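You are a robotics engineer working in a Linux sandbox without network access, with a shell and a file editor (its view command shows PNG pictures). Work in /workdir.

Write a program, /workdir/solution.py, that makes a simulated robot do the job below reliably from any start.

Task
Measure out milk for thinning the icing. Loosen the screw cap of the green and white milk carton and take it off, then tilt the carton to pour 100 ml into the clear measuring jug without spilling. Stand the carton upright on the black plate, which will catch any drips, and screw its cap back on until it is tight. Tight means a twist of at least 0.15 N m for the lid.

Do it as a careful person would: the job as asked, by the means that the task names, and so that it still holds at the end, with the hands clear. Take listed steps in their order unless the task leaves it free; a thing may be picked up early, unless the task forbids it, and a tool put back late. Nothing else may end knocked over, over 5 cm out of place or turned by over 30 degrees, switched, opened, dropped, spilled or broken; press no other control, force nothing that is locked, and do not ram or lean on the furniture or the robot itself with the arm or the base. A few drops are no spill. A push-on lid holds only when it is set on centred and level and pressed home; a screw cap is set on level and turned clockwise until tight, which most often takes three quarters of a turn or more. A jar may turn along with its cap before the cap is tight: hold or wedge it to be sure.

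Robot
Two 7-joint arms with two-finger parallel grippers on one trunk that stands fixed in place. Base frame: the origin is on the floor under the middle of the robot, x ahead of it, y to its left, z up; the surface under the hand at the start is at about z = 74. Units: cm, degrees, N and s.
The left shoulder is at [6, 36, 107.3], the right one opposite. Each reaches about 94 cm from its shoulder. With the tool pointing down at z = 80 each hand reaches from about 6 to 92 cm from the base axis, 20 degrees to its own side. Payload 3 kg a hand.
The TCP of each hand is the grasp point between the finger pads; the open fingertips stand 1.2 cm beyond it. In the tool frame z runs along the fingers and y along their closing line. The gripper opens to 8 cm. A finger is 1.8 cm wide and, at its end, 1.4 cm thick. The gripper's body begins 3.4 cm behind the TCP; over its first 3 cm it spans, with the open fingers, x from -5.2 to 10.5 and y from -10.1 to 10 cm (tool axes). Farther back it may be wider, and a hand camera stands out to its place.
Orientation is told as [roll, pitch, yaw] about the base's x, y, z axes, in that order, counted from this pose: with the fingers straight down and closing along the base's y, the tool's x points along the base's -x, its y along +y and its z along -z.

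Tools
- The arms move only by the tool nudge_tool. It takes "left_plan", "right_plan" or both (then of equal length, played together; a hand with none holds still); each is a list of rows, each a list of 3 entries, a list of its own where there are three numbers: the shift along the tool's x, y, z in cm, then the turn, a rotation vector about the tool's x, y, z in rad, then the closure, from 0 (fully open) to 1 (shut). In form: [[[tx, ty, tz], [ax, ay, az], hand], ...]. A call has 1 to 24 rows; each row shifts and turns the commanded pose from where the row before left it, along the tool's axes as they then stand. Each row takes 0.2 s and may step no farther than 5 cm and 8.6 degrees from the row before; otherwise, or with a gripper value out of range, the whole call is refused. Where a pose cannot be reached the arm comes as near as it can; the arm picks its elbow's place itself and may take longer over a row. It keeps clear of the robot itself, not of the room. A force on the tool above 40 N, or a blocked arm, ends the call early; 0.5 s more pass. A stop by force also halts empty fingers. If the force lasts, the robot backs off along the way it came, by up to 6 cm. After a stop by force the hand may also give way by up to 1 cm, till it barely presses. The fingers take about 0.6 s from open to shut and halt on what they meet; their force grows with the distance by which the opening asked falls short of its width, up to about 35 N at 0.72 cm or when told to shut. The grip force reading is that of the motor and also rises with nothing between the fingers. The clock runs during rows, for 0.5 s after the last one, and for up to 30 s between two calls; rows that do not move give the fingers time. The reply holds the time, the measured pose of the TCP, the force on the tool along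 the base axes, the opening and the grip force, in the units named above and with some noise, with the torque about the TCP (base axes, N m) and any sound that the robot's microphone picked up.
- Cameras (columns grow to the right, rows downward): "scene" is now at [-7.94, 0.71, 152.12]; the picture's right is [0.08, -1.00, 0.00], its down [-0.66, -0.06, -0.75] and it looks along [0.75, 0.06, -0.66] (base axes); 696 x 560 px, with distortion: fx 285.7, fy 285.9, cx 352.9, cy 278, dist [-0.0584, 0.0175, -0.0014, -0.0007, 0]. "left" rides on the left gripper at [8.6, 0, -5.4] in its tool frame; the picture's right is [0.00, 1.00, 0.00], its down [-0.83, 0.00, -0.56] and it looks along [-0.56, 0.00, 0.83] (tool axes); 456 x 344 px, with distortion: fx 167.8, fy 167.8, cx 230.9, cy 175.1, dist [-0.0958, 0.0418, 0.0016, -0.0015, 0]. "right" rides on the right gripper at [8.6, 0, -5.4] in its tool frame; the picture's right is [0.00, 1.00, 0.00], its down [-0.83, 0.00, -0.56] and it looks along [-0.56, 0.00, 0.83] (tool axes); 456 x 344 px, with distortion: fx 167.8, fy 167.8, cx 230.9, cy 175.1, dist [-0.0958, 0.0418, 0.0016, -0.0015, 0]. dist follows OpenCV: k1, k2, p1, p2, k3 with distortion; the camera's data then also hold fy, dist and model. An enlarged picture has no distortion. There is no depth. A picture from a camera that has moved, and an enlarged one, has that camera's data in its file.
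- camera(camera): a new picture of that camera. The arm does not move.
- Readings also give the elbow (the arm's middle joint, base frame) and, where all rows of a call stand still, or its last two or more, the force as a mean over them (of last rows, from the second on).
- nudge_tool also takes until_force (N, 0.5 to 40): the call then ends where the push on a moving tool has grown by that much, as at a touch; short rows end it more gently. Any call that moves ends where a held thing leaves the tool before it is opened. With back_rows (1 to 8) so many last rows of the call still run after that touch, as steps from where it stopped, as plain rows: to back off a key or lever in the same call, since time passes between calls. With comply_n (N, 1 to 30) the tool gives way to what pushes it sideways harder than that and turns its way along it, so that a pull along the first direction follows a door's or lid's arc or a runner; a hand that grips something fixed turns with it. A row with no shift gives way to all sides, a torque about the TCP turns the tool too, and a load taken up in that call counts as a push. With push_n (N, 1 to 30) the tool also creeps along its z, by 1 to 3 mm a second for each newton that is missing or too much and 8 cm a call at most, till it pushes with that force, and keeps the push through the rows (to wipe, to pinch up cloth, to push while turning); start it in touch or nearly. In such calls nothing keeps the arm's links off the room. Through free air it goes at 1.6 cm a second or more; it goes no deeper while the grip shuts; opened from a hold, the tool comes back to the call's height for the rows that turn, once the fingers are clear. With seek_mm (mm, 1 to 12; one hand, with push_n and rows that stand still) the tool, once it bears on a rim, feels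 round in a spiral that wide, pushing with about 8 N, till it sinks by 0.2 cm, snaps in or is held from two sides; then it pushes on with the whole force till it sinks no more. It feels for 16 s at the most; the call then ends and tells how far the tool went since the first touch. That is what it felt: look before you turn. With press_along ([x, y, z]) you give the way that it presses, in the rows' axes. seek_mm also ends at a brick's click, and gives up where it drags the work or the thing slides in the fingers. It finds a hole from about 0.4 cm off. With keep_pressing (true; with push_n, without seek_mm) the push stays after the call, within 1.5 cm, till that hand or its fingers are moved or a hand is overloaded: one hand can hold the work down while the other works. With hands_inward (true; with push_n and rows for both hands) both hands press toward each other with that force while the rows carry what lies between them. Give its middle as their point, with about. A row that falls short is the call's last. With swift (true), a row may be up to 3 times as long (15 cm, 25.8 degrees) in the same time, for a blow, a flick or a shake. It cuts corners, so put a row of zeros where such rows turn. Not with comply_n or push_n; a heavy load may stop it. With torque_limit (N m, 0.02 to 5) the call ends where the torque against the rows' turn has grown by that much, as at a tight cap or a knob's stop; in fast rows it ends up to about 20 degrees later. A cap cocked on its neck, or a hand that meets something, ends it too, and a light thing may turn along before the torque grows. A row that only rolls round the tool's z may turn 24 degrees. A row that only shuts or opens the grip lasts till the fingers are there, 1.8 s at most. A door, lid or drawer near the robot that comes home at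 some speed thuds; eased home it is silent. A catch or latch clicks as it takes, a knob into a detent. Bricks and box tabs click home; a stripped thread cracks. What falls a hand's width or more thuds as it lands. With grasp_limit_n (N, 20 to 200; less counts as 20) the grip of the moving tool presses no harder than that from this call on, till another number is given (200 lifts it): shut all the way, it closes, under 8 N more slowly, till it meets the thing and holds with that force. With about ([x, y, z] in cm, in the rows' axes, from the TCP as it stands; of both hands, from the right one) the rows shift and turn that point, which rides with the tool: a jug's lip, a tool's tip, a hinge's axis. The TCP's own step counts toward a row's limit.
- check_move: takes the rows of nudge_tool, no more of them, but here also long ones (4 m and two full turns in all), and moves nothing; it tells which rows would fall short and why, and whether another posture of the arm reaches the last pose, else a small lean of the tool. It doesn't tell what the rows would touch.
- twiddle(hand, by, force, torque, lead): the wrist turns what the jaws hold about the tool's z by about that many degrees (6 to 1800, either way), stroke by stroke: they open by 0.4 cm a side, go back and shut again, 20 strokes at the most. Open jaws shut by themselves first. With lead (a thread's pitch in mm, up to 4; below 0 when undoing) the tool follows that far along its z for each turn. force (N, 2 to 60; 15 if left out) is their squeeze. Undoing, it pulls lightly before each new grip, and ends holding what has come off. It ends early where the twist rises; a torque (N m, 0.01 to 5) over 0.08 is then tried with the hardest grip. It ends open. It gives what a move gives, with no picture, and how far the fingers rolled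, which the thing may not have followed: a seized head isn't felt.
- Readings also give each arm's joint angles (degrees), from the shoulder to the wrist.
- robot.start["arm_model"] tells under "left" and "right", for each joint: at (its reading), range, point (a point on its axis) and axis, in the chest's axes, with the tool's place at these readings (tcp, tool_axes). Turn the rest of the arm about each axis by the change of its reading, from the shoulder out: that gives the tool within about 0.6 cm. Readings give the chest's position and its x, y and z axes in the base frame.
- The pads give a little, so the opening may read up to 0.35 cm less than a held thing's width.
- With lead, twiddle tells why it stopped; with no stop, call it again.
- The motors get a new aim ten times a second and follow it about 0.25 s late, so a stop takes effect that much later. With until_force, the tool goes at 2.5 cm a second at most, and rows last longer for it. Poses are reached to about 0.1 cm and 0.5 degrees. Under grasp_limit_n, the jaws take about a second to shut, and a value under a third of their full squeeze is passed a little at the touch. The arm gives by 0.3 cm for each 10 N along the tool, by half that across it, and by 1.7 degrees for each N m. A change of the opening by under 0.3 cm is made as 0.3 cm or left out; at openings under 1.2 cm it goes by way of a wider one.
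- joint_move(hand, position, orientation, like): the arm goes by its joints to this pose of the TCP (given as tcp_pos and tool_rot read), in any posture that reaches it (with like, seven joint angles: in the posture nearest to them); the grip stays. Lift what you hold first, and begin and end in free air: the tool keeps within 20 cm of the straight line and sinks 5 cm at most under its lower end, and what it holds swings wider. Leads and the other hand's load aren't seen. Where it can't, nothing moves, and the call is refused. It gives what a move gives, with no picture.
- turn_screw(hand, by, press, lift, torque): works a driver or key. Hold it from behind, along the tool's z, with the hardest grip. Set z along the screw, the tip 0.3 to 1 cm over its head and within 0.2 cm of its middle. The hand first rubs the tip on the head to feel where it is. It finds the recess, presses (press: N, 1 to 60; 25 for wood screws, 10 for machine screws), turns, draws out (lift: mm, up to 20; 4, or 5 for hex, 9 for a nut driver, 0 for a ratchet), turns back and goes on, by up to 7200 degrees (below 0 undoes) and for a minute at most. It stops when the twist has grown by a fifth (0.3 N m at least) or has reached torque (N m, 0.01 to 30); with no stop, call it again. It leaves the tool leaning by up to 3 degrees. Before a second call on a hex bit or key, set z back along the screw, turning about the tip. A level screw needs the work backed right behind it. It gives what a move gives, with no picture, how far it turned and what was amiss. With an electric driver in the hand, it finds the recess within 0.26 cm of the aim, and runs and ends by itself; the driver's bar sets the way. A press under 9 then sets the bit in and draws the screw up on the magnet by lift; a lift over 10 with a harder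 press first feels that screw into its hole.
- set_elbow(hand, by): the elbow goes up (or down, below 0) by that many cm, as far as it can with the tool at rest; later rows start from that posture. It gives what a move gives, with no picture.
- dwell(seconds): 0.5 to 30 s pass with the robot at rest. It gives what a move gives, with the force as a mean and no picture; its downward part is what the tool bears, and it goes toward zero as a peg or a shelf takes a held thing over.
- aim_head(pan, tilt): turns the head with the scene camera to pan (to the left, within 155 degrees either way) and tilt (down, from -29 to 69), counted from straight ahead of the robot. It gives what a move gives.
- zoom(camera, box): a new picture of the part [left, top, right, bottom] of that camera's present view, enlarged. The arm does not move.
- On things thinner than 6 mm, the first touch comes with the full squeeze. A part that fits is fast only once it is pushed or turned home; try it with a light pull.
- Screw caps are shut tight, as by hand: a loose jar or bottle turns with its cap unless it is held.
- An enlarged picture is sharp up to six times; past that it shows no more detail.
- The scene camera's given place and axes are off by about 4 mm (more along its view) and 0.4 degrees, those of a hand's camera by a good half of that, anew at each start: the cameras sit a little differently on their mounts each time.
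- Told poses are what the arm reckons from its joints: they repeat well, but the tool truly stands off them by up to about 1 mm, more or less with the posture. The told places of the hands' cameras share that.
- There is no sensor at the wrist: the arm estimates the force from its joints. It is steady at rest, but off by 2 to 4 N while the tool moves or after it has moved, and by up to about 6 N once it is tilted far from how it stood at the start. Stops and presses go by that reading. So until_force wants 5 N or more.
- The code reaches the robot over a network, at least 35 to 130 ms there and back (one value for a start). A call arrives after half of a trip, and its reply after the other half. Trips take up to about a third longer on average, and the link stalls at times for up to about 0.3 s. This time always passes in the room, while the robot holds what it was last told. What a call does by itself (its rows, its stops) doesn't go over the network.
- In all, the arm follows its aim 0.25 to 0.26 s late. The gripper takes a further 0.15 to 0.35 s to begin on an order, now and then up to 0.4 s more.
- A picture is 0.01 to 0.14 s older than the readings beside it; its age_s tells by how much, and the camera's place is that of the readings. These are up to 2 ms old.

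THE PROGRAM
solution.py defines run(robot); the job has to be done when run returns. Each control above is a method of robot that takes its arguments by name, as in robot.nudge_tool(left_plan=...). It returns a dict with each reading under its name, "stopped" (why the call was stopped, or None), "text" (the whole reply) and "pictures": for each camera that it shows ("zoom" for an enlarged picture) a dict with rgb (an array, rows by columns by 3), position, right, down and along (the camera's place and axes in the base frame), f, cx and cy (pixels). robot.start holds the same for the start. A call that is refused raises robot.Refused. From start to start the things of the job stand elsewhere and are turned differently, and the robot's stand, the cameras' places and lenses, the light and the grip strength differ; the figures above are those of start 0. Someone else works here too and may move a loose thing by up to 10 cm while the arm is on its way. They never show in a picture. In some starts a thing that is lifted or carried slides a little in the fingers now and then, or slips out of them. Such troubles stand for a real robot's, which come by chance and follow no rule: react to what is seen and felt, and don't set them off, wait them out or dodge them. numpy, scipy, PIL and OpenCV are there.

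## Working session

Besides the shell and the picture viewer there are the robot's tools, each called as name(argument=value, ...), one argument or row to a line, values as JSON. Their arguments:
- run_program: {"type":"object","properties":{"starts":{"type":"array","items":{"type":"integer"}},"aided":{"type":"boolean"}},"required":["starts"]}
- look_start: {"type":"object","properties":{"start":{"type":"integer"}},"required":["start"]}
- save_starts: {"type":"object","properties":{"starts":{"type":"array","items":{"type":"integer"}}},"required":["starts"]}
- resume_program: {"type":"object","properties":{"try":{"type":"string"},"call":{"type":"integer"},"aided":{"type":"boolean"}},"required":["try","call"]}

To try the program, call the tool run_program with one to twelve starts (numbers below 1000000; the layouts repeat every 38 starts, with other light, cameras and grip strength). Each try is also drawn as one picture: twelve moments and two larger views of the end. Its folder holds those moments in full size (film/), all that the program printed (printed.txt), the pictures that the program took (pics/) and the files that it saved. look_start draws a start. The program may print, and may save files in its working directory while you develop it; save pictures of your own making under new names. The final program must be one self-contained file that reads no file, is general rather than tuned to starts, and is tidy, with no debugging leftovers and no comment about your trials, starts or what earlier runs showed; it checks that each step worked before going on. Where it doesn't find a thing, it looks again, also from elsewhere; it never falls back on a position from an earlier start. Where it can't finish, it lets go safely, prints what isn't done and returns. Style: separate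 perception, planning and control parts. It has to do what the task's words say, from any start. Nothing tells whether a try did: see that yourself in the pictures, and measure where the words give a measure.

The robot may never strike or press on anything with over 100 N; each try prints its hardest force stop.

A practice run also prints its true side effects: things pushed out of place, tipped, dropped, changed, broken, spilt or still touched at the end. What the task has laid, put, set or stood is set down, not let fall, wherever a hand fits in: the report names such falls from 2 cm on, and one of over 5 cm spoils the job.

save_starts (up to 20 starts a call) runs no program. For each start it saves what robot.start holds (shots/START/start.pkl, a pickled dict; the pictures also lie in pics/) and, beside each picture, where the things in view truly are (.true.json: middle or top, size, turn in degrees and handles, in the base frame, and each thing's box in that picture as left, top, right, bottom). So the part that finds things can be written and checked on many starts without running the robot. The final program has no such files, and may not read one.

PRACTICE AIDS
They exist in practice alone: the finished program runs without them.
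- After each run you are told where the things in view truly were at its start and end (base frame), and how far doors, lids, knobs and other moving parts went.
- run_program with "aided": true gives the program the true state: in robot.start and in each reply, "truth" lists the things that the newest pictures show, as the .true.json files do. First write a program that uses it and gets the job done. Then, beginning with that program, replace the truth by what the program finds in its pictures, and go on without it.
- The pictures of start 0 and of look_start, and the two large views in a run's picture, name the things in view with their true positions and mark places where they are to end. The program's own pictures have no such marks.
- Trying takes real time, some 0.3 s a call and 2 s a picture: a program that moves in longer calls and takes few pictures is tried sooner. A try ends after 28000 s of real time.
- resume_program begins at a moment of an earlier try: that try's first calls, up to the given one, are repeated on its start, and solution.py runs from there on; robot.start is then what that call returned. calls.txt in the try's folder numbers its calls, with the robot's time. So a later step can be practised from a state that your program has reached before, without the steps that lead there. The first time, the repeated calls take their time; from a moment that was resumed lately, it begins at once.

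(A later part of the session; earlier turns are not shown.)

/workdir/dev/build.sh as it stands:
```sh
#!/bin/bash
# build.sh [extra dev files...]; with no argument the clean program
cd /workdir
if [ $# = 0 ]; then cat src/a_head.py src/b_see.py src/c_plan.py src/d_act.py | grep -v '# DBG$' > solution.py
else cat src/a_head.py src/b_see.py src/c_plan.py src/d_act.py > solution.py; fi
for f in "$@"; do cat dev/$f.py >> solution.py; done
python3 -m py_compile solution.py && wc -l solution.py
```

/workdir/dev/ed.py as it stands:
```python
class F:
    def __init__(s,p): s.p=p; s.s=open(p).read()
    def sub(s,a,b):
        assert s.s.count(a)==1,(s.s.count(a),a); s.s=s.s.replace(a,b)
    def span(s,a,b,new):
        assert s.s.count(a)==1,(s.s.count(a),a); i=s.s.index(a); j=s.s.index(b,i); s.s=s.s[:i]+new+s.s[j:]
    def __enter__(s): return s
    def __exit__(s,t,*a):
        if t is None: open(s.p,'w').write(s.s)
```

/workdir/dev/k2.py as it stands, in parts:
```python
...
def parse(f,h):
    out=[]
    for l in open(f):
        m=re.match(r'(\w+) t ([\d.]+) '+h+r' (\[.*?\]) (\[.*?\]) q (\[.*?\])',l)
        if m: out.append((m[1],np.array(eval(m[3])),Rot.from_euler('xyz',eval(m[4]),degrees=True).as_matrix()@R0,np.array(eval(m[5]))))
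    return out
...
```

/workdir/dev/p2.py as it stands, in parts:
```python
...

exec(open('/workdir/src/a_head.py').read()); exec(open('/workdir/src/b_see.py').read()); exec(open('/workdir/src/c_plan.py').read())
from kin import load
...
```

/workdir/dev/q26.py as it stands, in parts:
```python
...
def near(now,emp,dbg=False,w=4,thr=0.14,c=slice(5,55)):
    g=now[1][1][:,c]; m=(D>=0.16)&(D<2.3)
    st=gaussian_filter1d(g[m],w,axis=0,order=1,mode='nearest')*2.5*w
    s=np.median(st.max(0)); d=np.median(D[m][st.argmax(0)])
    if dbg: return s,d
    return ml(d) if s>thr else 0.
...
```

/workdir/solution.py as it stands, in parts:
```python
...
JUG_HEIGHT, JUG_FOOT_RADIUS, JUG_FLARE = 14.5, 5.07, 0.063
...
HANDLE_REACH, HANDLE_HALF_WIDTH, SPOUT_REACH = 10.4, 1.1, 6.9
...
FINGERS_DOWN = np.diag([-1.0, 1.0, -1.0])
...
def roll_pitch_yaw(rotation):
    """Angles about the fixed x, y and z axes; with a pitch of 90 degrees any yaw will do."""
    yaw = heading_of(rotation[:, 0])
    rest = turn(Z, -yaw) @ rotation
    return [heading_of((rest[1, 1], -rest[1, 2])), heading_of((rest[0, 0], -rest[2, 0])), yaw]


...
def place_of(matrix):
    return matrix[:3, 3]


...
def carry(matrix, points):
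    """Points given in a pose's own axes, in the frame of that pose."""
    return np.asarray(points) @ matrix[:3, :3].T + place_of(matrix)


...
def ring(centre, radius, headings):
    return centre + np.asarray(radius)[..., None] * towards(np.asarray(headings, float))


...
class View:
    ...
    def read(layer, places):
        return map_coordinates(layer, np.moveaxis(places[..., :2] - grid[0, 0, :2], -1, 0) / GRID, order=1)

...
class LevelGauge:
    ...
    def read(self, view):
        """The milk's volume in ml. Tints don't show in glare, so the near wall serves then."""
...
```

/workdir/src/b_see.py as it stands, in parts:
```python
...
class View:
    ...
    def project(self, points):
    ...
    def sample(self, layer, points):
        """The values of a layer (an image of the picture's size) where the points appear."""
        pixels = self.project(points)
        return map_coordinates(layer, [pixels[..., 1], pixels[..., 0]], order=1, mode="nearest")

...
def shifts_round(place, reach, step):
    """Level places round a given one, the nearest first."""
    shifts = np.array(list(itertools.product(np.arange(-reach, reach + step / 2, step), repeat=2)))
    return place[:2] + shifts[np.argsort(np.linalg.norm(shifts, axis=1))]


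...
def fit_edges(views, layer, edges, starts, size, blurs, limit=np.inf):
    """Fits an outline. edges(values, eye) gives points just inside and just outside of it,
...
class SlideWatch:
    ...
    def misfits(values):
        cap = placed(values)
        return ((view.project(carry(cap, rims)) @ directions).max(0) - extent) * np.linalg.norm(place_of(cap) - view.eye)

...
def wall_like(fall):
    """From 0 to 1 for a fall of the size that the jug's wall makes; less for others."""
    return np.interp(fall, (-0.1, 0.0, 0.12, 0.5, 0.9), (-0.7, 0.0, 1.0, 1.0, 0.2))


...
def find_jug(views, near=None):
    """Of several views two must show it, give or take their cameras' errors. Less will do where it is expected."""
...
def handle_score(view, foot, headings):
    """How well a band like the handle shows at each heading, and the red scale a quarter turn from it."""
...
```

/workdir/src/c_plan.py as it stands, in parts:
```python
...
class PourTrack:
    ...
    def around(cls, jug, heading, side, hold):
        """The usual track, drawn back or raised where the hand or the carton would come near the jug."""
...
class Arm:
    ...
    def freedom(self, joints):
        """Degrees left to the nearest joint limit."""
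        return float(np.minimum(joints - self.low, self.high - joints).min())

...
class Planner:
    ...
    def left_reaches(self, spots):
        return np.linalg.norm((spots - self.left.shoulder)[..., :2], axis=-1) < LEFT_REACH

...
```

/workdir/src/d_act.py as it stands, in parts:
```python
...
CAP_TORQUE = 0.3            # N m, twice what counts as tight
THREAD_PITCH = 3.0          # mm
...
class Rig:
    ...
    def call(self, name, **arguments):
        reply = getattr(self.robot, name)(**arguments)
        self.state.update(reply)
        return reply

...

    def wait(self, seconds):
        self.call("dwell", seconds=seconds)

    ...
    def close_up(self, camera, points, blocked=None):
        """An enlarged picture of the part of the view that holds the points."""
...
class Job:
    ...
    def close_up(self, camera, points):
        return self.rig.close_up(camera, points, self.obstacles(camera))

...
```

View /workdir/runs/028_start181/film.png

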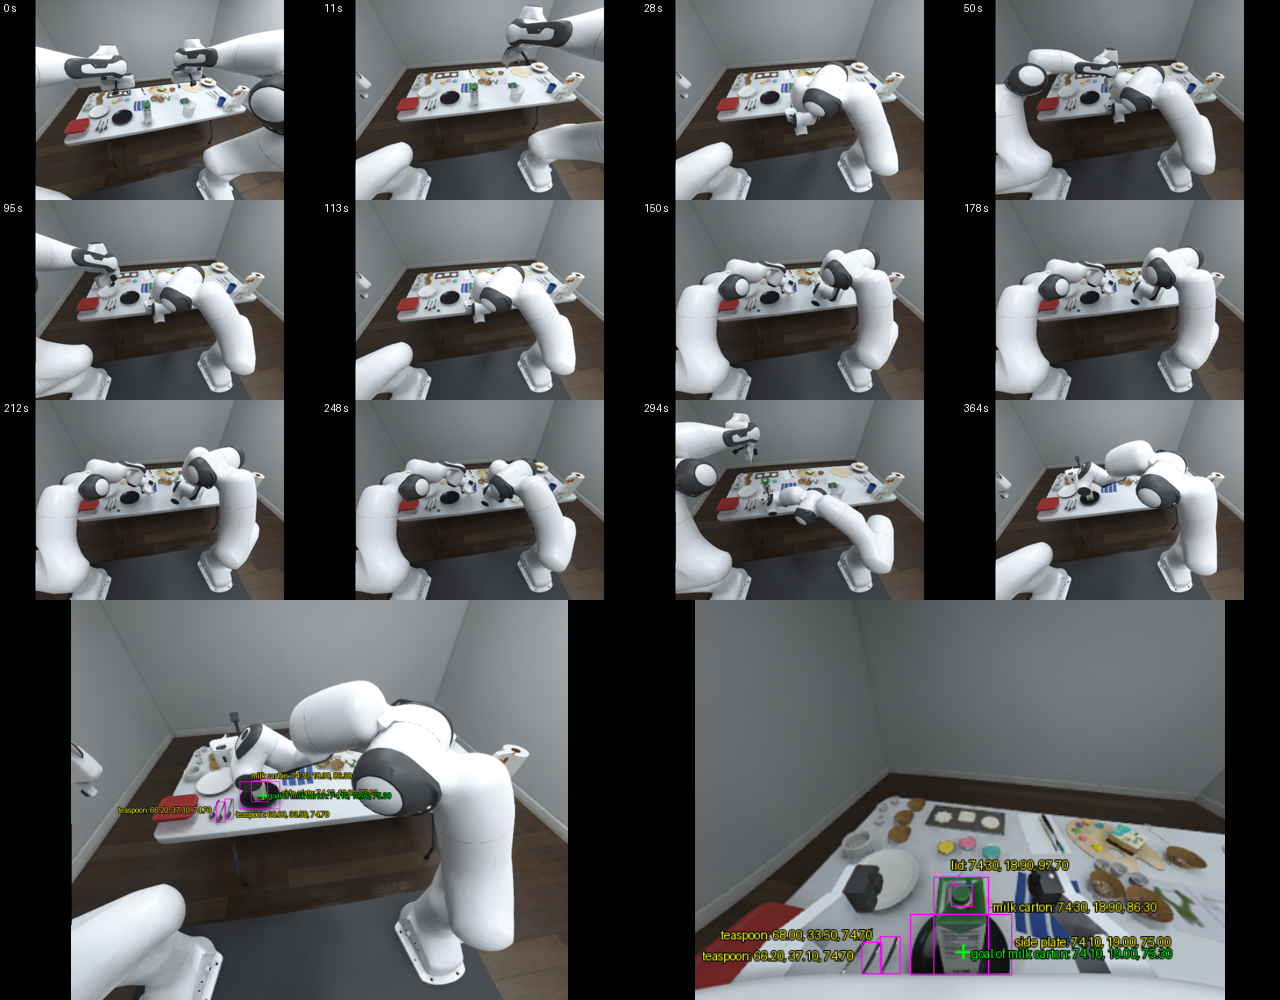

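```bash
cd /workdir; grep -h "^END" runs/02[2-8]*/printed.txt | grep "END \[\]" | awk '{print $3}' | sort -n | uniq -c | tr '\n' ' '; echo; dev/build.sh; awk 'length>125{print FILENAME": "FNR": "length}' solution.py; python3 - <<'EOF'
import re,ast
s=open('/workdir/solution.py').read()
t=ast.parse(s)
names=[]
for n in ast.walk(t):
    if isinstance(n,(ast.FunctionDef,ast.ClassDef)): names.append(n.name)
for n in t.body:
    if isinstance(n,ast.Assign):
        for x in ast.walk(n.targets[0]):
            if isinstance(x,ast.Name): names.append(x.id)
    if isinstance(n,(ast.Import,ast.ImportFrom)): names+= [a.asname or a.name for a in n.names]
for n in set(names):
    if len(re.findall(r'\b'+n+r'\b',s))<2: print('unused',n)
for a in set(re.findall(r'self\.(\w+)',s)):
    if len(re.findall(r'\b'+a+r'\b',s))<2: print('attr',a)
EOF
python3 -m pyflakes solution.py 2>&1 | head; grep -n "DBG\|FALL\|SCORE\|PARTS" solution.py
```

```text
      2 95      11 97      30 98      14 100       8 101       2 103       1 104       1 106 
2057 solution.py
solution.py: 435: 128
solution.py: 618: 126
solution.py: 649: 128
solution.py: 662: 126
solution.py: 1223: 128
solution.py: 1357: 126
python3.13: No module named pyflakes
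```

```bash
cd /workdir; for f in src/*.py; do awk -v f=$f 'length>120 && !/# DBG$/{print f":"FNR":"$0}' $f; done
```

```text
src/b_see.py:227:        points = middles + np.where(near, 2.9 * np.sign(along), along)[:, None] * np.cross(Z, out) - 0.4 * near[:, None] * Z
src/b_see.py:243:    values, fall, seen = fit_edges([view], lambda view: -view.green, edges, shifts_round(foot, 2.1, 0.15), (1, 1), (0.13, 0.07))
src/b_see.py:330:        return ((view.project(carry(cap, rims)) @ directions).max(0) - extent) * np.linalg.norm(place_of(cap) - view.eye)
src/b_see.py:332:    fit = least_squares(lambda values: misfits(values) / view.focal[0], start, loss="soft_l1", f_scale=0.05, x_scale="jac")
src/b_see.py:357:        tries = [(flat, place[:2], 0.0)] + [(on_edge, np.r_[place[:2], heading], 0.015) for heading in range(0, 360, 60)]
src/b_see.py:430:    return (wall_like(view.sample(clear, outer) - view.sample(clear, inner)) * seen).mean(-1) / np.maximum(seen.mean(-1), 0.7)
src/b_see.py:462:    shown = np.array([handle_score(view, own if weight else foot, headings) for view, own, weight in zip(views, feet, weights)])
src/b_see.py:476:    falls = [view.sample(clear, line + side * (half + 0.35) * aside) - view.sample(clear, line + side * (half - 0.25) * aside)
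src/b_see.py:511:            return view.sample(view.grey, ring(foot + np.asarray(height)[..., None] * Z, radius, self.facing + headings))
src/c_plan.py:491:                    merit = min(apart, 8) / 4 + min(gap, 4) + min(self.left.freedom(postures[-1]), 30) / 10 - len(postures) / 10
src/d_act.py:7:GRIP_DEPTH = {GRIP_HEIGHT: 0.2, HIGH_GRIP: -0.4}    # the palm presses on the carton low down, but would tip it higher up
src/d_act.py:97:                stop = self.call("joint_move", hand=hand, position=place_of(goal).tolist(), like=np.asarray(posture).tolist(),
src/d_act.py:501:        if self.has_cap() and not rig.call("twiddle", hand="left", by=-720.0, force=35.0, lead=-THREAD_PITCH)["stopped"]:
src/d_act.py:530:        rig.travel("left", [shifted(route[-1], 0.25 * Z)], FEEL, until_force=6.0)       # the fingertips stay off the table
src/d_act.py:564:                if self.planner.left_reaches(place) and all(np.linalg.norm(place - other) > 3 for other in self.not_caps):
src/d_act.py:650:            stop = rig.call("twiddle", hand="left", by=540.0, force=15.0, lead=THREAD_PITCH, torque=CAP_TORQUE)["stopped"]
src/d_act.py:669:        seen = find_jug([self.close_up("scene", around(self.jug.foot, HANDLE_REACH + 12, 0, JUG_HEIGHT))], self.jug.foot)
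```

```bash
cd /workdir/dev; cat > e.py <<'EOF'
from ed import F
with F('/workdir/src/b_see.py') as f:
    f.sub("""        points = middles + np.where(near, 2.9 * np.sign(along), along)[:, None] * np.cross(Z, out) - 0.4 * near[:, None] * Z
""","""        along = np.where(near, 2.9 * np.sign(along), along)
        points = middles + along[:, None] * np.cross(Z, out) - 0.4 * near[:, None] * Z
""")
    f.sub("""    values, fall, seen = fit_edges([view], lambda view: -view.green, edges, shifts_round(foot, 2.1, 0.15), (1, 1), (0.13, 0.07))
""","""    starts = shifts_round(foot, 2.1, 0.15)
    values, fall, seen = fit_edges([view], lambda view: -view.green, edges, starts, (1, 1), (0.13, 0.07))
""")
    f.sub("""        return ((view.project(carry(cap, rims)) @ directions).max(0) - extent) * np.linalg.norm(place_of(cap) - view.eye)
""","""        pixels = (view.project(carry(cap, rims)) @ directions).max(0) - extent
        return pixels * np.linalg.norm(place_of(cap) - view.eye) / view.focal[0]
""")
    f.sub("least_squares(lambda values: misfits(values) / view.focal[0], start,","least_squares(misfits, start,")
    f.sub("""        tries = [(flat, place[:2], 0.0)] + [(on_edge, np.r_[place[:2], heading], 0.015) for heading in range(0, 360, 60)]
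""","""        tries = [(flat, place[:2], 0.0)]
        tries += [(on_edge, np.r_[place[:2], heading], 0.015) for heading in range(0, 360, 60)]
""")
    f.sub("""    return (wall_like(view.sample(clear, outer) - view.sample(clear, inner)) * seen).mean(-1) / np.maximum(seen.mean(-1), 0.7)
""","""    likeness = wall_like(view.sample(clear, outer) - view.sample(clear, inner)) * seen
    return likeness.mean(-1) / np.maximum(seen.mean(-1), 0.7)
""")
    f.sub("""    shown = np.array([handle_score(view, own if weight else foot, headings) for view, own, weight in zip(views, feet, weights)])
""","""    feet[weights == 0] = foot
    shown = np.array([handle_score(view, own, headings) for view, own in zip(views, feet)])
""")
    f.sub("""    falls = [view.sample(clear, line + side * (half + 0.35) * aside) - view.sample(clear, line + side * (half - 0.25) * aside)
             for side in (1, -1)]
""","""    falls = [view.sample(clear, line + (half + 0.35) * side) - view.sample(clear, line + (half - 0.25) * side)
             for side in (aside, -aside)]
""")
    f.sub("""            return view.sample(view.grey, ring(foot + np.asarray(height)[..., None] * Z, radius, self.facing + headings))
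""","""            centres = foot + np.asarray(height)[..., None] * Z
            return view.sample(view.grey, ring(centres, radius, self.facing + headings))
""")
with F('/workdir/src/c_plan.py') as f:
    f.sub("""                    merit = min(apart, 8) / 4 + min(gap, 4) + min(self.left.freedom(postures[-1]), 30) / 10 - len(postures) / 10
""","""                    freedom = self.left.freedom(postures[-1])
                    merit = min(apart, 8) / 4 + min(gap, 4) + min(freedom, 30) / 10 - len(postures) / 10
""")
with F('/workdir/src/d_act.py') as f:
    f.sub("# the palm presses on the carton low down, but would tip it higher up","# the palm presses on the carton low down; higher up it would tip it")
    f.sub("""                stop = self.call("joint_move", hand=hand, position=place_of(goal).tolist(), like=np.asarray(posture).tolist(),
                                 orientation=roll_pitch_yaw(goal[:3, :3] @ FINGERS_DOWN))["stopped"]
""","""                stop = self.call("joint_move", hand=hand, position=place_of(goal).tolist(),
                                 orientation=roll_pitch_yaw(goal[:3, :3] @ FINGERS_DOWN),
                                 like=np.asarray(posture).tolist())["stopped"]
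""")
    f.sub("""    def wait(self, seconds):""","""    def twiddle(self, hand, **options):
        \"\"\"Turns what the hand holds; tells why it stopped early, if it did.\"\"\"
        return self.call("twiddle", hand=hand, **options)["stopped"]

    def wait(self, seconds):""")
    f.sub("""not rig.call("twiddle", hand="left", by=-720.0, force=35.0, lead=-THREAD_PITCH)["stopped"]:""","""not rig.twiddle("left", by=-720.0, force=35.0, lead=-THREAD_PITCH):""")
    f.sub("""rig.call("twiddle", hand="left", by=540.0, force=15.0, lead=THREAD_PITCH, torque=CAP_TORQUE)["stopped"]""","""rig.twiddle("left", by=540.0, force=15.0, lead=THREAD_PITCH, torque=CAP_TORQUE)""")
    f.sub("until_force=6.0)       # the fingertips stay off the table","until_force=6.0)    # the fingertips stay off the table")
    f.sub("""                if self.planner.left_reaches(place) and all(np.linalg.norm(place - other) > 3 for other in self.not_caps):
""","""                new = all(np.linalg.norm(place - other) > 3 for other in self.not_caps)
                if new and self.planner.left_reaches(place):
""")
    f.sub("""        seen = find_jug([self.close_up("scene", around(self.jug.foot, HANDLE_REACH + 12, 0, JUG_HEIGHT))], self.jug.foot)
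""","""        round_it = around(self.jug.foot, HANDLE_REACH + 12, 0, JUG_HEIGHT)
        seen = find_jug([self.close_up("scene", round_it)], self.jug.foot)
""")
EOF
python3 e.py; cd ..; dev/build.sh; awk 'length>120{print FILENAME": "FNR": "length}' solution.py; dev/build.sh dbg
```

```text
2072 solution.py
2165 solution.py
```

run_program(
  starts=[184,185,186,187,188,189,190,191,192,193,194,195],
  aided=true,
)

```text
start 184: the program ran to its end; ended at 430 s after 283 calls; force stops 0; side effects: none; picture: runs/029_start184/film.png
truly, at the start (base frame, cm): milk carton middle [58.1, -10.2, 85.6], turned -145.0 degrees; measuring jug middle [64.8, -33.0, 81.2], turned -56.0 degrees; side plate middle [59.9, 14.5, 75.0], turned -85.0 degrees; lid middle [58.1, -10.2, 97.1], turned -145.0 degrees; teaspoon middle [63.0, 33.5, 74.7], turned -180.0 degrees; teaspoon middle [61.2, 37.1, 74.7], turned 178.0 degrees
truly, at the end (base frame, cm): milk carton middle [60.1, 14.1, 86.3], turned -90.0 degrees; measuring jug middle [64.8, -33.0, 81.2], turned -56.0 degrees; side plate middle [60.0, 14.5, 75.0], turned -85.0 degrees; lid middle [60.1, 14.1, 97.7], turned 79.0 degrees
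13  -32  116 -105   62  -47] F [-3.5, 0.3, -2.7] M [-0.39, -0.12, 0.03] o 7.96 
 429.5 look_at_carton True Carton(foot=array([59.9 , 14.23, 74.6 ]), yaw=-0.23417486780111857) TRUE milk [60.1, 14.1] y-90 t0 z[74.6, 97.9]
 429.5 look_at_plate Plate(foot=array([59.8 , 14.54, 74.  ])) same True TRUE side [60.0, 14.5] y-85 t0 z[74.0, 76.0]
 429.5 stands_on_plate True
DONE
                                                                                                                                                                                                                                                                                                                                                                                                                                                                                                                                                                                                                                                                                                                                                                                                                                                                                                                                                                                                                                                                                                                                                                                                                                                                                                                                                                                                                                                                                                                                                                                                                                                                                                                                                                                                                                                                                                                                                                                                                                                                                                              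                                                                      .
END [] 100 ml at 85.9 429.5

start 185: the program ran to its end; ended at 385 s after 236 calls; force stops 0; side effects: none; picture: runs/029_start185/film.png
truly, at the start (base frame, cm): milk carton middle [57.6, -5.9, 85.6], turned 61.0 degrees; measuring jug middle [59.8, -36.3, 81.2], turned 16.0 degrees; side plate middle [80.4, 19.7, 75.0], turned 3.0 degrees; lid middle [57.6, -5.9, 97.1], turned 61.0 degrees
truly, at the end (base frame, cm): milk carton middle [78.2, 18.3, 86.3], turned 109.0 degrees; measuring jug middle [59.8, -36.3, 81.2], turned 16.0 degrees; side plate middle [80.4, 19.7, 75.0], turned 3.0 degrees; lid middle [78.2, 18.3, 97.7], turned 50.0 degrees; teaspoon middle [63.0, 33.5, 74.7], turned -180.0 degrees
 [  80   40  -52   85 -128   20  -19] F [2.7, -1.0, -1.9] M [0.41, -0.2, -0.17] o 7.95 
 384.0 look_at_carton True Carton(foot=array([78. , 18.4, 74.6]), yaw=19.437176901233794) TRUE milk [78.2, 18.3] y109 t0 z[74.6, 97.9]
 384.0 look_at_plate Plate(foot=array([80.14, 19.54, 74.  ])) same True TRUE side [80.4, 19.7] y3 t0 z[74.0, 76.0]
 384.0 stands_on_plate True
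DONE
                                                                                                                                                                                                                                                                                                                                                                                                                                                                                                                                                                                                                                                                                                                                                                                                                                                                                                                                                                                                                                                                                                                                                                                                                                                                                                                                                                                                                                                                                                                                                                                                                                                                                                                                                                                                                                                                                                                                                                                                                                                                                                                                                                                    .
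END [] 97 ml at 81.8 384.0

start 186: the program ran to its end; ended at 376 s after 236 calls; force stops 0; side effects: none; picture: runs/029_start186/film.png
truly, at the start (base frame, cm): milk carton middle [63.6, -0.4, 85.6], turned 156.0 degrees; measuring jug middle [57.9, -27.4, 81.2], turned 6.0 degrees; side plate middle [60.7, 22.4, 75.0], turned 11.0 degrees; lid middle [63.6, -0.4, 97.1], turned 156.0 degrees
truly, at the end (base frame, cm): milk carton middle [60.7, 22.8, 86.3], turned -177.0 degrees; measuring jug middle [57.9, -27.4, 81.2], turned 6.0 degrees; side plate middle [60.7, 22.4, 75.0], turned 11.0 degrees; lid middle [60.7, 22.8, 97.7], turned 172.0 degrees; teaspoon middle [63.0, 38.5, 74.7], turned -180.0 degrees; teaspoon middle [61.2, 42.1, 74.7], turned 178.0 degrees
3   22  -11  101 -104   63  -52] F [-2.4, -2.3, -6.9] M [0.13, -0.72, 0.2] o 7.94 
 375.9 look_at_carton True Carton(foot=array([60.82, 22.77, 74.6 ]), yaw=3.0686044176636336) TRUE milk [60.7, 22.8] y-177 t0 z[74.6, 97.9]
 375.9 look_at_plate Plate(foot=array([60.49, 22.26, 74.  ])) same True TRUE side [60.7, 22.4] y11 t0 z[74.0, 76.0]
 375.9 stands_on_plate True
DONE
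                                                                                                                                                                                                                                                                                                                                                                                                                                                                                                                                                                                                                                                                                                                                                                                                                                                                                                                                                                                                                                                                                                                                                                                                                                                                                                                                                                                                                                                                                                                                                                                                                                                                                                                                                                                                                                                                                                                                                                                                                                                                                                                                                                                    .
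END [] 97 ml at 81.1 375.9

start 187: the program ran to its end; ended at 451 s after 297 calls; force stops 0; side effects: none; picture: runs/029_start187/film.png
truly, at the start (base frame, cm): milk carton middle [60.3, -3.8, 85.6], turned -32.0 degrees; measuring jug middle [51.8, -19.1, 81.2], turned 22.0 degrees; side plate middle [64.0, 19.0, 75.0], turned 90.0 degrees; lid middle [60.3, -3.8, 97.1], turned -32.0 degrees
truly, at the end (base frame, cm): milk carton middle [64.4, 18.6, 86.3], turned -1.0 degrees; measuring jug middle [51.8, -19.1, 81.2], turned 22.0 degrees; side plate middle [64.0, 19.0, 75.0], turned 90.0 degrees; lid middle [64.4, 18.6, 97.7], turned -140.0 degrees; teaspoon middle [58.0, 33.5, 74.7], turned -180.0 degrees; teaspoon middle [56.2, 37.1, 74.7], turned 178.0 degrees
74   22  -17  102 -103   61  -52] F [0.2, -1.0, -1.4] M [-0.05, 0.33, 0.18] o 7.94 
 450.6 look_at_carton True Carton(foot=array([64.34, 18.4 , 74.6 ]), yaw=-0.5687509060042507) TRUE milk [64.4, 18.6] y-1 t0 z[74.6, 97.9]
 450.6 look_at_plate Plate(foot=array([64.06, 18.68, 74.  ])) same True TRUE side [64.0, 19.0] y90 t0 z[74.0, 76.0]
 450.6 stands_on_plate True
DONE
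                                                                                                                                                                                                                                                                                                                                                                                                                                                                                                                                                                                                                                                                                                                                                                                                                                                                                                                                                                                                                                                                                                                                                                                                                                                                                                                                                                                                                                                                                                                                                                                                                                                                                                                                                                                                                                                                                                                                                                                                                                                                                                                                                                                    .
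END [] 97 ml at 83.4 450.6

start 188: the program ran to its end; ended at 403 s after 272 calls; force stops 0; side effects: none; picture: runs/029_start188/film.png
truly, at the start (base frame, cm): milk carton middle [52.0, -4.5, 85.6], turned 9.0 degrees; measuring jug middle [56.2, -38.7, 81.2], turned -165.0 degrees; side plate middle [62.1, 21.4, 75.0], turned -170.0 degrees; lid middle [52.0, -4.5, 97.1], turned 9.0 degrees
truly, at the end (base frame, cm): milk carton middle [62.1, 21.4, 86.3], turned 2.0 degrees; measuring jug middle [56.2, -38.7, 81.2], turned -165.0 degrees; side plate middle [62.1, 21.4, 75.0], turned -170.0 degrees; lid middle [62.1, 21.4, 97.7], turned 25.0 degrees; teaspoon middle [63.0, 38.5, 74.7], turned -180.0 degrees
   24  -30  101 -100   57  -51] F [-1.5, -1.5, -1.7] M [0.08, -0.06, 0.02] o 7.96 
 402.2 look_at_carton True Carton(foot=array([62.15, 21.2 , 74.6 ]), yaw=2.6707819396774917) TRUE milk [62.1, 21.4] y2 t0 z[74.6, 97.9]
 402.2 look_at_plate Plate(foot=array([61.89, 21.47, 74.  ])) same True TRUE side [62.1, 21.4] y-170 t0 z[74.0, 76.0]
 402.2 stands_on_plate True
DONE
                                                                                                                                                                                                                                                                                                                                                                                                                                                                                                                                                                                                                                                                                                                                                                                                                                                                                                                                                                                                                                                                                                                                                                                                                                                                                                        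                                                                                                                                                                                                                                                                                                                                                                                                                                                                                                                                                                                                                                                                                                                                                                                                                                                                            .
END [] 101 ml at 86.9 402.2

start 189: the program ran to its end; ended at 381 s after 252 calls; force stops 0; side effects: none; picture: runs/029_start189/film.png
truly, at the start (base frame, cm): milk carton middle [61.3, 2.6, 85.6], turned -46.0 degrees; measuring jug middle [64.4, -32.4, 81.2], turned -141.0 degrees; side plate middle [64.0, 19.0, 75.0], turned 90.0 degrees; lid middle [61.3, 2.6, 97.1], turned -46.0 degrees
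truly, at the end (base frame, cm): milk carton middle [64.0, 18.7, 86.3], turned -1.0 degrees; measuring jug middle [64.4, -32.4, 81.2], turned -141.0 degrees; side plate middle [64.0, 19.0, 75.0], turned 90.0 degrees; lid middle [64.0, 18.7, 97.7], turned -40.0 degrees; teaspoon middle [58.0, 33.5, 74.7], turned -180.0 degrees; teaspoon middle [56.2, 37.1, 74.7], turned 178.0 degrees
 77   22  -19  102 -103   61  -51] F [1.1, -1.2, -2.7] M [0.02, -0.46, 0.47] o 8.0 
 380.4 look_at_carton True Carton(foot=array([63.99, 18.85, 74.6 ]), yaw=-0.3267174055966434) TRUE milk [64.0, 18.7] y-1 t0 z[74.6, 97.9]
 380.4 look_at_plate Plate(foot=array([63.75, 18.63, 74.  ])) same True TRUE side [64.0, 19.0] y90 t0 z[74.0, 76.0]
 380.4 stands_on_plate True
DONE
                                                                                                                                                                                                                                                                                                                                                                                                                                                                                                                                                                                                                                                                                                                                                                                                                                                                                                                                                                                                                                                                                                                                                                                                                                                                                                                                                                                                                                                                                                                                                                                                                                                                                                        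                                                                                                                                                                                                                                                                                                                                                                                                                                                                            .
END [] 98 ml at 84.0 380.4

start 190: the program ran to its end; ended at 440 s after 295 calls; force stops 0; side effects: none; picture: runs/029_start190/film.png
truly, at the start (base frame, cm): milk carton middle [56.0, -3.6, 85.6], turned 13.0 degrees; measuring jug middle [60.8, -22.4, 81.2], turned -93.0 degrees; side plate middle [57.7, 18.1, 75.0], turned -179.0 degrees; lid middle [56.0, -3.6, 97.1], turned 13.0 degrees
truly, at the end (base frame, cm): milk carton middle [57.7, 17.9, 86.3], turned 2.0 degrees; measuring jug middle [60.8, -22.4, 81.2], turned -93.0 degrees; side plate middle [57.7, 18.1, 75.0], turned -179.0 degrees; lid middle [57.7, 17.9, 97.7], turned 63.0 degrees; teaspoon middle [58.0, 33.5, 74.7], turned -180.0 degrees; teaspoon middle [56.2, 37.1, 74.7], turned 178.0 degrees
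9   14  -16  114 -106   65  -49] F [-1.8, 1.6, -0.7] M [0.22, -0.44, -0.36] o 8.0 
 439.5 look_at_carton True Carton(foot=array([57.85, 17.99, 74.6 ]), yaw=2.4264732457006177) TRUE milk [57.7, 17.9] y2 t0 z[74.6, 97.9]
 439.5 look_at_plate Plate(foot=array([57.4 , 18.06, 74.  ])) same True TRUE side [57.7, 18.1] y-179 t0 z[74.0, 76.0]
 439.5 stands_on_plate True
DONE
                                                                                                                                                                                                                                                                                                                                                                                                                                                                                                                                                                                                                                                                                                                                                                                                                                                                                                                                                                                                                                                                                                                                                                                                                                                                                                                                                                                                                                                                                                                                                                                                                                                                                                                                                                                                                                                                                                                                                                                                                                                                                                              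                                                                      .
END [] 100 ml at 88.2 439.5

start 191: the program ran to its end; ended at 427 s after 262 calls; force stops 0; side effects: none; picture: runs/029_start191/film.png
truly, at the start (base frame, cm): milk carton middle [52.7, -22.9, 85.6], turned 0.0 degrees; measuring jug middle [64.1, -35.2, 81.2], turned 94.0 degrees; side plate middle [59.4, 13.7, 75.0], turned 6.0 degrees; lid middle [52.7, -22.9, 97.1], turned 0.0 degrees
truly, at the end (base frame, cm): milk carton middle [59.6, 13.8, 86.3], turned 89.0 degrees; measuring jug middle [64.1, -35.2, 81.2], turned 94.0 degrees; side plate middle [59.4, 13.7, 75.0], turned 5.0 degrees; lid middle [59.6, 13.8, 97.7], turned -41.0 degrees; teaspoon middle [63.0, 28.5, 74.7], turned -180.0 degrees; teaspoon middle [61.2, 32.1, 74.7], turned 178.0 degrees
103   15  -45  116 -101   60  -47] F [-2.5, 0.4, 0.5] M [-0.48, -0.05, 0.07] o 7.95 
 426.5 look_at_carton True Carton(foot=array([59.44, 13.8 , 74.6 ]), yaw=-1.0411737566178485) TRUE milk [59.6, 13.8] y89 t0 z[74.6, 97.9]
 426.5 look_at_plate Plate(foot=array([59.57, 13.9 , 74.  ])) same True TRUE side [59.4, 13.7] y5 t0 z[74.0, 76.0]
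 426.5 stands_on_plate True
DONE
                                                                                                                                                                                                                                                                                                                                                                                                                                                                                                                                                                                                                                                                                                                                                                                                                                                                                                                                                                                                                                                                                                                                                                                                                                                                                                                                                                                                                                                                                                                                                                                                                                                                                                                                                                                                                                                                                                                                                                                                                                                                                                                                                                                    .
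END [] 98 ml at 81.8 426.5

start 192: the program ran to its end; ended at 391 s after 269 calls; force stops 0; side effects: none; picture: runs/029_start192/film.png
truly, at the start (base frame, cm): milk carton middle [56.6, -0.8, 85.6], turned -2.0 degrees; measuring jug middle [65.5, -17.1, 81.2], turned 83.0 degrees; side plate middle [60.9, 15.9, 75.0], turned -178.0 degrees; lid middle [56.6, -0.8, 97.1], turned -2.0 degrees; teaspoon middle [63.0, 33.5, 74.7], turned -180.0 degrees; teaspoon middle [61.2, 37.1, 74.7], turned 178.0 degrees
truly, at the end (base frame, cm): milk carton middle [60.8, 15.9, 86.3], turned 0.0 degrees; measuring jug middle [65.5, -17.1, 81.2], turned 83.0 degrees; side plate middle [60.9, 15.9, 75.0], turned -178.0 degrees; lid middle [60.8, 15.9, 97.7], turned 35.0 degrees; teaspoon middle [63.0, 33.5, 74.7], turned -180.0 degrees
 73   15  -13  112 -106   66  -49] F [-1.4, 2.0, 2.8] M [0.08, 0.38, -0.16] o 7.95 
 390.9 look_at_carton True Carton(foot=array([60.89, 16.11, 74.6 ]), yaw=0.2840065699341794) TRUE milk [60.8, 15.9] y0 t0 z[74.6, 97.9]
 390.9 look_at_plate Plate(foot=array([60.67, 15.84, 74.  ])) same True TRUE side [60.9, 15.9] y-178 t0 z[74.0, 76.0]
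 390.9 stands_on_plate True
DONE
                                                                                                                                                                                                                                                                                                                                                                                                                                                                                                                                                                                                                                                                                                                                                                                                                                                                                                                                                                                                                                                                                                                                                                                                                                                                                                                                                                                                                                                                                                                                                                                                                                                                                                                                                                                                                                                                                                                                                                                                                                                                                                                                                                                    .
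END [] 98 ml at 87.8 390.9

start 193: the program ran to its end; ended at 440 s after 291 calls; force stops 0; side effects: none; picture: runs/029_start193/film.png
truly, at the start (base frame, cm): milk carton middle [68.1, -20.6, 85.6], turned 178.0 degrees; measuring jug middle [59.0, -36.3, 81.2], turned -4.0 degrees; side plate middle [58.0, 12.6, 75.0], turned -11.0 degrees; lid middle [68.1, -20.6, 97.1], turned 178.0 degrees
truly, at the end (base frame, cm): milk carton middle [57.9, 12.2, 86.3], turned 179.0 degrees; measuring jug middle [59.0, -36.3, 81.2], turned -4.0 degrees; side plate middle [58.1, 12.6, 75.0], turned -11.0 degrees; lid middle [57.9, 12.2, 97.7], turned 59.0 degrees; lid middle [56.0, 50.5, 80.6], turned 90.0 degrees; teaspoon middle [58.0, 28.5, 74.7], turned -180.0 degrees; teaspoon middle [56.2, 32.1, 74.7], turned 178.0 degrees; teaspoon middle [58.4, 35.7, 74.7], turned 176.0 degrees
[57.95, 12.15, 74.6 ]), yaw=-0.4894415137425874) TRUE milk [57.9, 12.2] y179 t0 z[74.6, 97.9]
    nudge_tool 439.9 left [58.77, 29.2, 117.55] q [  7  -6  -2 110   7  76 -91] F [2.3, 0.3, -1.9] M [-0.2, 0.22, 0.02] o 8.0 
 439.9 look_at_plate Plate(foot=array([57.46, 12.51, 74.  ])) same True TRUE side [58.1, 12.6] y-11 t0 z[74.0, 76.0]
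 439.9 stands_on_plate True
DONE
                                                                                                                                                                                                                                                                                                                                                                                                                                                                                                                                                                                                                                                                                                                                                                                                                                                                                                                                                                                                                                                                                                                                                                                                                                                                                                                                                                                                                                                                                                                                                                                                                                                                                                                                                                                                                                                                                                                                                                                                                                                                                                                                                                                    .
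END [] 98 ml at 86.0 439.9

start 194: the program ran to its end; ended at 397 s after 264 calls; force stops 0; side effects: none; picture: runs/029_start194/film.png
truly, at the start (base frame, cm): milk carton middle [61.5, -15.3, 85.6], turned -151.0 degrees; measuring jug middle [64.0, -46.2, 81.2], turned -161.0 degrees; side plate middle [66.2, 8.3, 75.0], turned -53.0 degrees; lid middle [61.5, -15.3, 97.1], turned -151.0 degrees
truly, at the end (base frame, cm): milk carton middle [66.4, 8.9, 86.3], turned -97.0 degrees; measuring jug middle [64.0, -46.2, 81.2], turned -161.0 degrees; side plate middle [66.2, 8.3, 75.0], turned -53.0 degrees; lid middle [66.4, 8.9, 97.7], turned -174.0 degrees; teaspoon middle [68.0, 28.5, 74.7], turned -180.0 degrees
5] q [101  21 -52 112 -97  55 -47] F [-3.3, -0.4, -1.7] M [0.04, -0.08, 0.06] o 7.99 
 396.3 look_at_carton True Carton(foot=array([66.14,  9.03, 74.6 ]), yaw=83.01699207613481) TRUE milk [66.4, 8.9] y-97 t0 z[74.6, 97.9]
 396.3 look_at_plate Plate(foot=array([66.06,  8.35, 74.  ])) same True TRUE side [66.2, 8.3] y-53 t0 z[74.0, 76.0]
 396.3 stands_on_plate True
DONE
                                                                                                                                                                                                                                                                                                                                                                                                                                                                                                                                                                                                                                                                                                                                                                                                                                                                                                                                                                                                                                                                                                                                                                                                                                                                                                 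                                                                                                                                                                                                                                                                                                                                                                                                                                                                                                                                                                                                                                                                                                                                                                                                                                                                                   .
END [] 97 ml at 86.1 396.3

start 195: the program ran to its end; ended at 392 s after 256 calls; force stops 0; side effects: none; picture: runs/029_start195/film.png
truly, at the start (base frame, cm): milk carton middle [57.2, -7.0, 85.6], turned -156.0 degrees; measuring jug middle [53.8, -32.1, 81.2], turned 167.0 degrees; side plate middle [64.0, 19.0, 75.0], turned 90.0 degrees; lid middle [57.2, -7.0, 97.1], turned -156.0 degrees
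truly, at the end (base frame, cm): milk carton middle [64.4, 18.8, 86.3], turned -91.0 degrees; measuring jug middle [53.8, -32.1, 81.2], turned 167.0 degrees; side plate middle [64.0, 19.0, 75.0], turned 90.0 degrees; lid middle [64.4, 18.8, 97.7], turned -172.0 degrees; teaspoon middle [58.0, 33.5, 74.7], turned -180.0 degrees; teaspoon middle [56.2, 37.1, 74.7], turned 178.0 degrees
 [ 93  26 -40 102 -97  54 -50] F [-0.2, 0.8, -2.0] M [0.23, -0.13, -0.16] o 8.01 
 391.6 look_at_carton True Carton(foot=array([64.49, 18.76, 74.6 ]), yaw=-0.7026566464052961) TRUE milk [64.4, 18.8] y-91 t0 z[74.6, 97.9]
 391.6 look_at_plate Plate(foot=array([64.19, 18.83, 74.  ])) same True TRUE side [64.0, 19.0] y90 t0 z[74.0, 76.0]
 391.6 stands_on_plate True
DONE
                                                                                                                                                                                                                                                                                                                                                                                                                                                                                                                                                                                                                                                                                                                                                                                                                                                                                                                                                                                                                                                                                                                                                                                                                                                                                                                                                                                                                                                                                                                                                                                                                                                                                                        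                                                                                                                                                                                                                                                                                                                                                                                                                                                                            .
END [] 101 ml at 87.2 391.6
```

```bash
cd /workdir; cp solution.py dev/sol_029.py; wc -l solution.py; for d in runs/02[89]_*; do echo "$d: $(grep -c '!!' $d/printed.txt) exc; close_in False $(grep -c 'close_in.*-> False' $d/printed.txt); recap False $(grep -c 'recap False' $d/printed.txt); held None $(grep -c 'held_cap None' $d/printed.txt); shift $(grep -c 'shift_carton' $d/printed.txt); letgo $(grep -c 'let_go' $d/printed.txt); surveys $(grep -c ' survey ' $d/printed.txt); gauges $(grep 'gauge contrast' $d/printed.txt | awk '{printf "%s ", $5}'); jug $(grep 'find_jug' $d/printed.txt | sed 's/.* \[/[/' | tr '\n' ' ')"; done | sed 's/runs\///'
```

```text
2165 solution.py
028_start166: 0 exc; close_in False 0; recap False 0; held None 0; shift 0; letgo 0; surveys 1; gauges 0.57 ; jug [0.85 0.53] [0.15 0.11] [0.94 0.29] [0. 0.] 
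028_start173: 0 exc; close_in False 0; recap False 0; held None 0; shift 0; letgo 0; surveys 1; gauges 0.65 ; jug [0.82 0.57] [0.68 0.54] [0.84 0.46] [0.48 0.35] 
028_start174: 0 exc; close_in False 0; recap False 0; held None 0; shift 0; letgo 0; surveys 1; gauges 0.57 ; jug [0.85 0.53] [0.08 0.05] [0.89 0.3 ] [0.23 0.23] 
028_start175: 0 exc; close_in False 0; recap False 0; held None 0; shift 0; letgo 0; surveys 1; gauges 0.56 ; jug [0.9  0.56] [0.77 0.51] [0.47 0.45] 
028_start176: 1 exc; close_in False 0; recap False 0; held None 0; shift 0; letgo 1; surveys 1; gauges 0.50 ; jug [0.92 0.63] [0.14 0.14] [0.93 0.41] [0. 0.] [0.93 0.42] [0.16 0.1 ] 
028_start177: 0 exc; close_in False 0; recap False 0; held None 0; shift 0; letgo 0; surveys 1; gauges 0.61 ; jug [0.88 0.53] [0.51 0.29] [0.28 0.26] 
028_start178: 0 exc; close_in False 0; recap False 0; held None 0; shift 0; letgo 0; surveys 1; gauges 0.71 ; jug [0.86 0.51] [0.59 0.53] [0.91 0.27] [0.28 0.22] 
028_start179: 0 exc; close_in False 0; recap False 0; held None 0; shift 0; letgo 0; surveys 1; gauges 0.52 ; jug [0.9  0.61] [0.52 0.36] [0.88 0.31] [0.2  0.04] 
028_start180: 1 exc; close_in False 0; recap False 0; held None 0; shift 0; letgo 1; surveys 1; gauges 0.44 ; jug [0.88 0.62] [0.62 0.58] [0.94 0.3 ] [0.42 0.37] [0.95 0.31] [0.33 0.27] 
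028_start181: 0 exc; close_in False 0; recap False 0; held None 0; shift 0; letgo 0; surveys 1; gauges 0.54 ; jug [0.88 0.58] [0.11 0.09] [0.93 0.32] [0.35 0.34] 
028_start182: 0 exc; close_in False 0; recap False 0; held None 0; shift 0; letgo 0; surveys 1; gauges 0.68 ; jug [0.89 0.66] [0.88 0.42] [0.87 0.3 ] [0.92 0.45] 
028_start183: 0 exc; close_in False 0; recap False 0; held None 0; shift 0; letgo 0; surveys 1; gauges 0.67 ; jug [0.89 0.52] [0.21 0.16] [0.95 0.36] [0.14 0.08] 
029_start184: 0 exc; close_in False 0; recap False 1; held None 0; shift 0; letgo 1; surveys 1; gauges 0.65 ; jug [0.79 0.54] [0.51 0.43] [0.91 0.41] [0.36 0.35] 
029_start185: 0 exc; close_in False 0; recap False 0; held None 0; shift 0; letgo 0; surveys 1; gauges 0.53 ; jug [0.9  0.56] [0.32 0.27] [0.96 0.29] [0.05 0.04] 
029_start186: 0 exc; close_in False 0; recap False 0; held None 0; shift 0; letgo 0; surveys 1; gauges 0.64 ; jug [0.93 0.62] [0.09 0.08] [0.98 0.32] [0.17 0.14] 
029_start187: 1 exc; close_in False 0; recap False 0; held None 0; shift 0; letgo 2; surveys 1; gauges 0.58 ; jug [0.83 0.63] [0.19 0.16] [0.92 0.46] [0.12 0.1 ] [0.89 0.46] [0.12 0.08] 
029_start188: 0 exc; close_in False 0; recap False 0; held None 0; shift 0; letgo 0; surveys 1; gauges 0.70 ; jug [0.93 0.62] [0.23 0.14] [0.95 0.53] [0. 0.] 
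029_start189: 0 exc; close_in False 0; recap False 0; held None 0; shift 0; letgo 0; surveys 1; gauges 0.47 ; jug [0.92 0.58] [0.53 0.4 ] [0.98 0.5 ] [0.21 0.07] 
029_start190: 1 exc; close_in False 0; recap False 0; held None 0; shift 1; letgo 1; surveys 1; gauges 0.62 ; jug [0.87 0.62] [0.4  0.31] [0.98 0.27] [0.13 0.06] [0.99 0.32] [0.16 0.14] 
029_start191: 0 exc; close_in False 0; recap False 0; held None 0; shift 1; letgo 0; surveys 1; gauges 0.64 ; jug [0.78 0.52] [0.33 0.31] [0.85 0.39] [0. 0.] 
029_start192: 0 exc; close_in False 0; recap False 0; held None 0; shift 0; letgo 0; surveys 1; gauges 0.60 ; jug [0.78 0.63] [0.04 0.  ] [0.95 0.33] [0.07 0.04] 
029_start193: 0 exc; close_in False 0; recap False 0; held None 0; shift 1; letgo 0; surveys 1; gauges 0.59 ; jug [0.89 0.66] [0.44 0.37] [0.96 0.38] [0.36 0.29] 
029_start194: 0 exc; close_in False 0; recap False 0; held None 0; shift 0; letgo 0; surveys 1; gauges 0.59 ; jug [0.83 0.55] [0.83 0.47] [0.9  0.32] [0.69 0.36] [0.7  0.36] [0.89 0.35] [0.52 0.31] 
029_start195: 0 exc; close_in False 0; recap False 0; held None 0; shift 0; letgo 0; surveys 1; gauges 0.64 ; jug [0.81 0.56] [0.45 0.36] [0.95 0.34] [0.22 0.11] 
```

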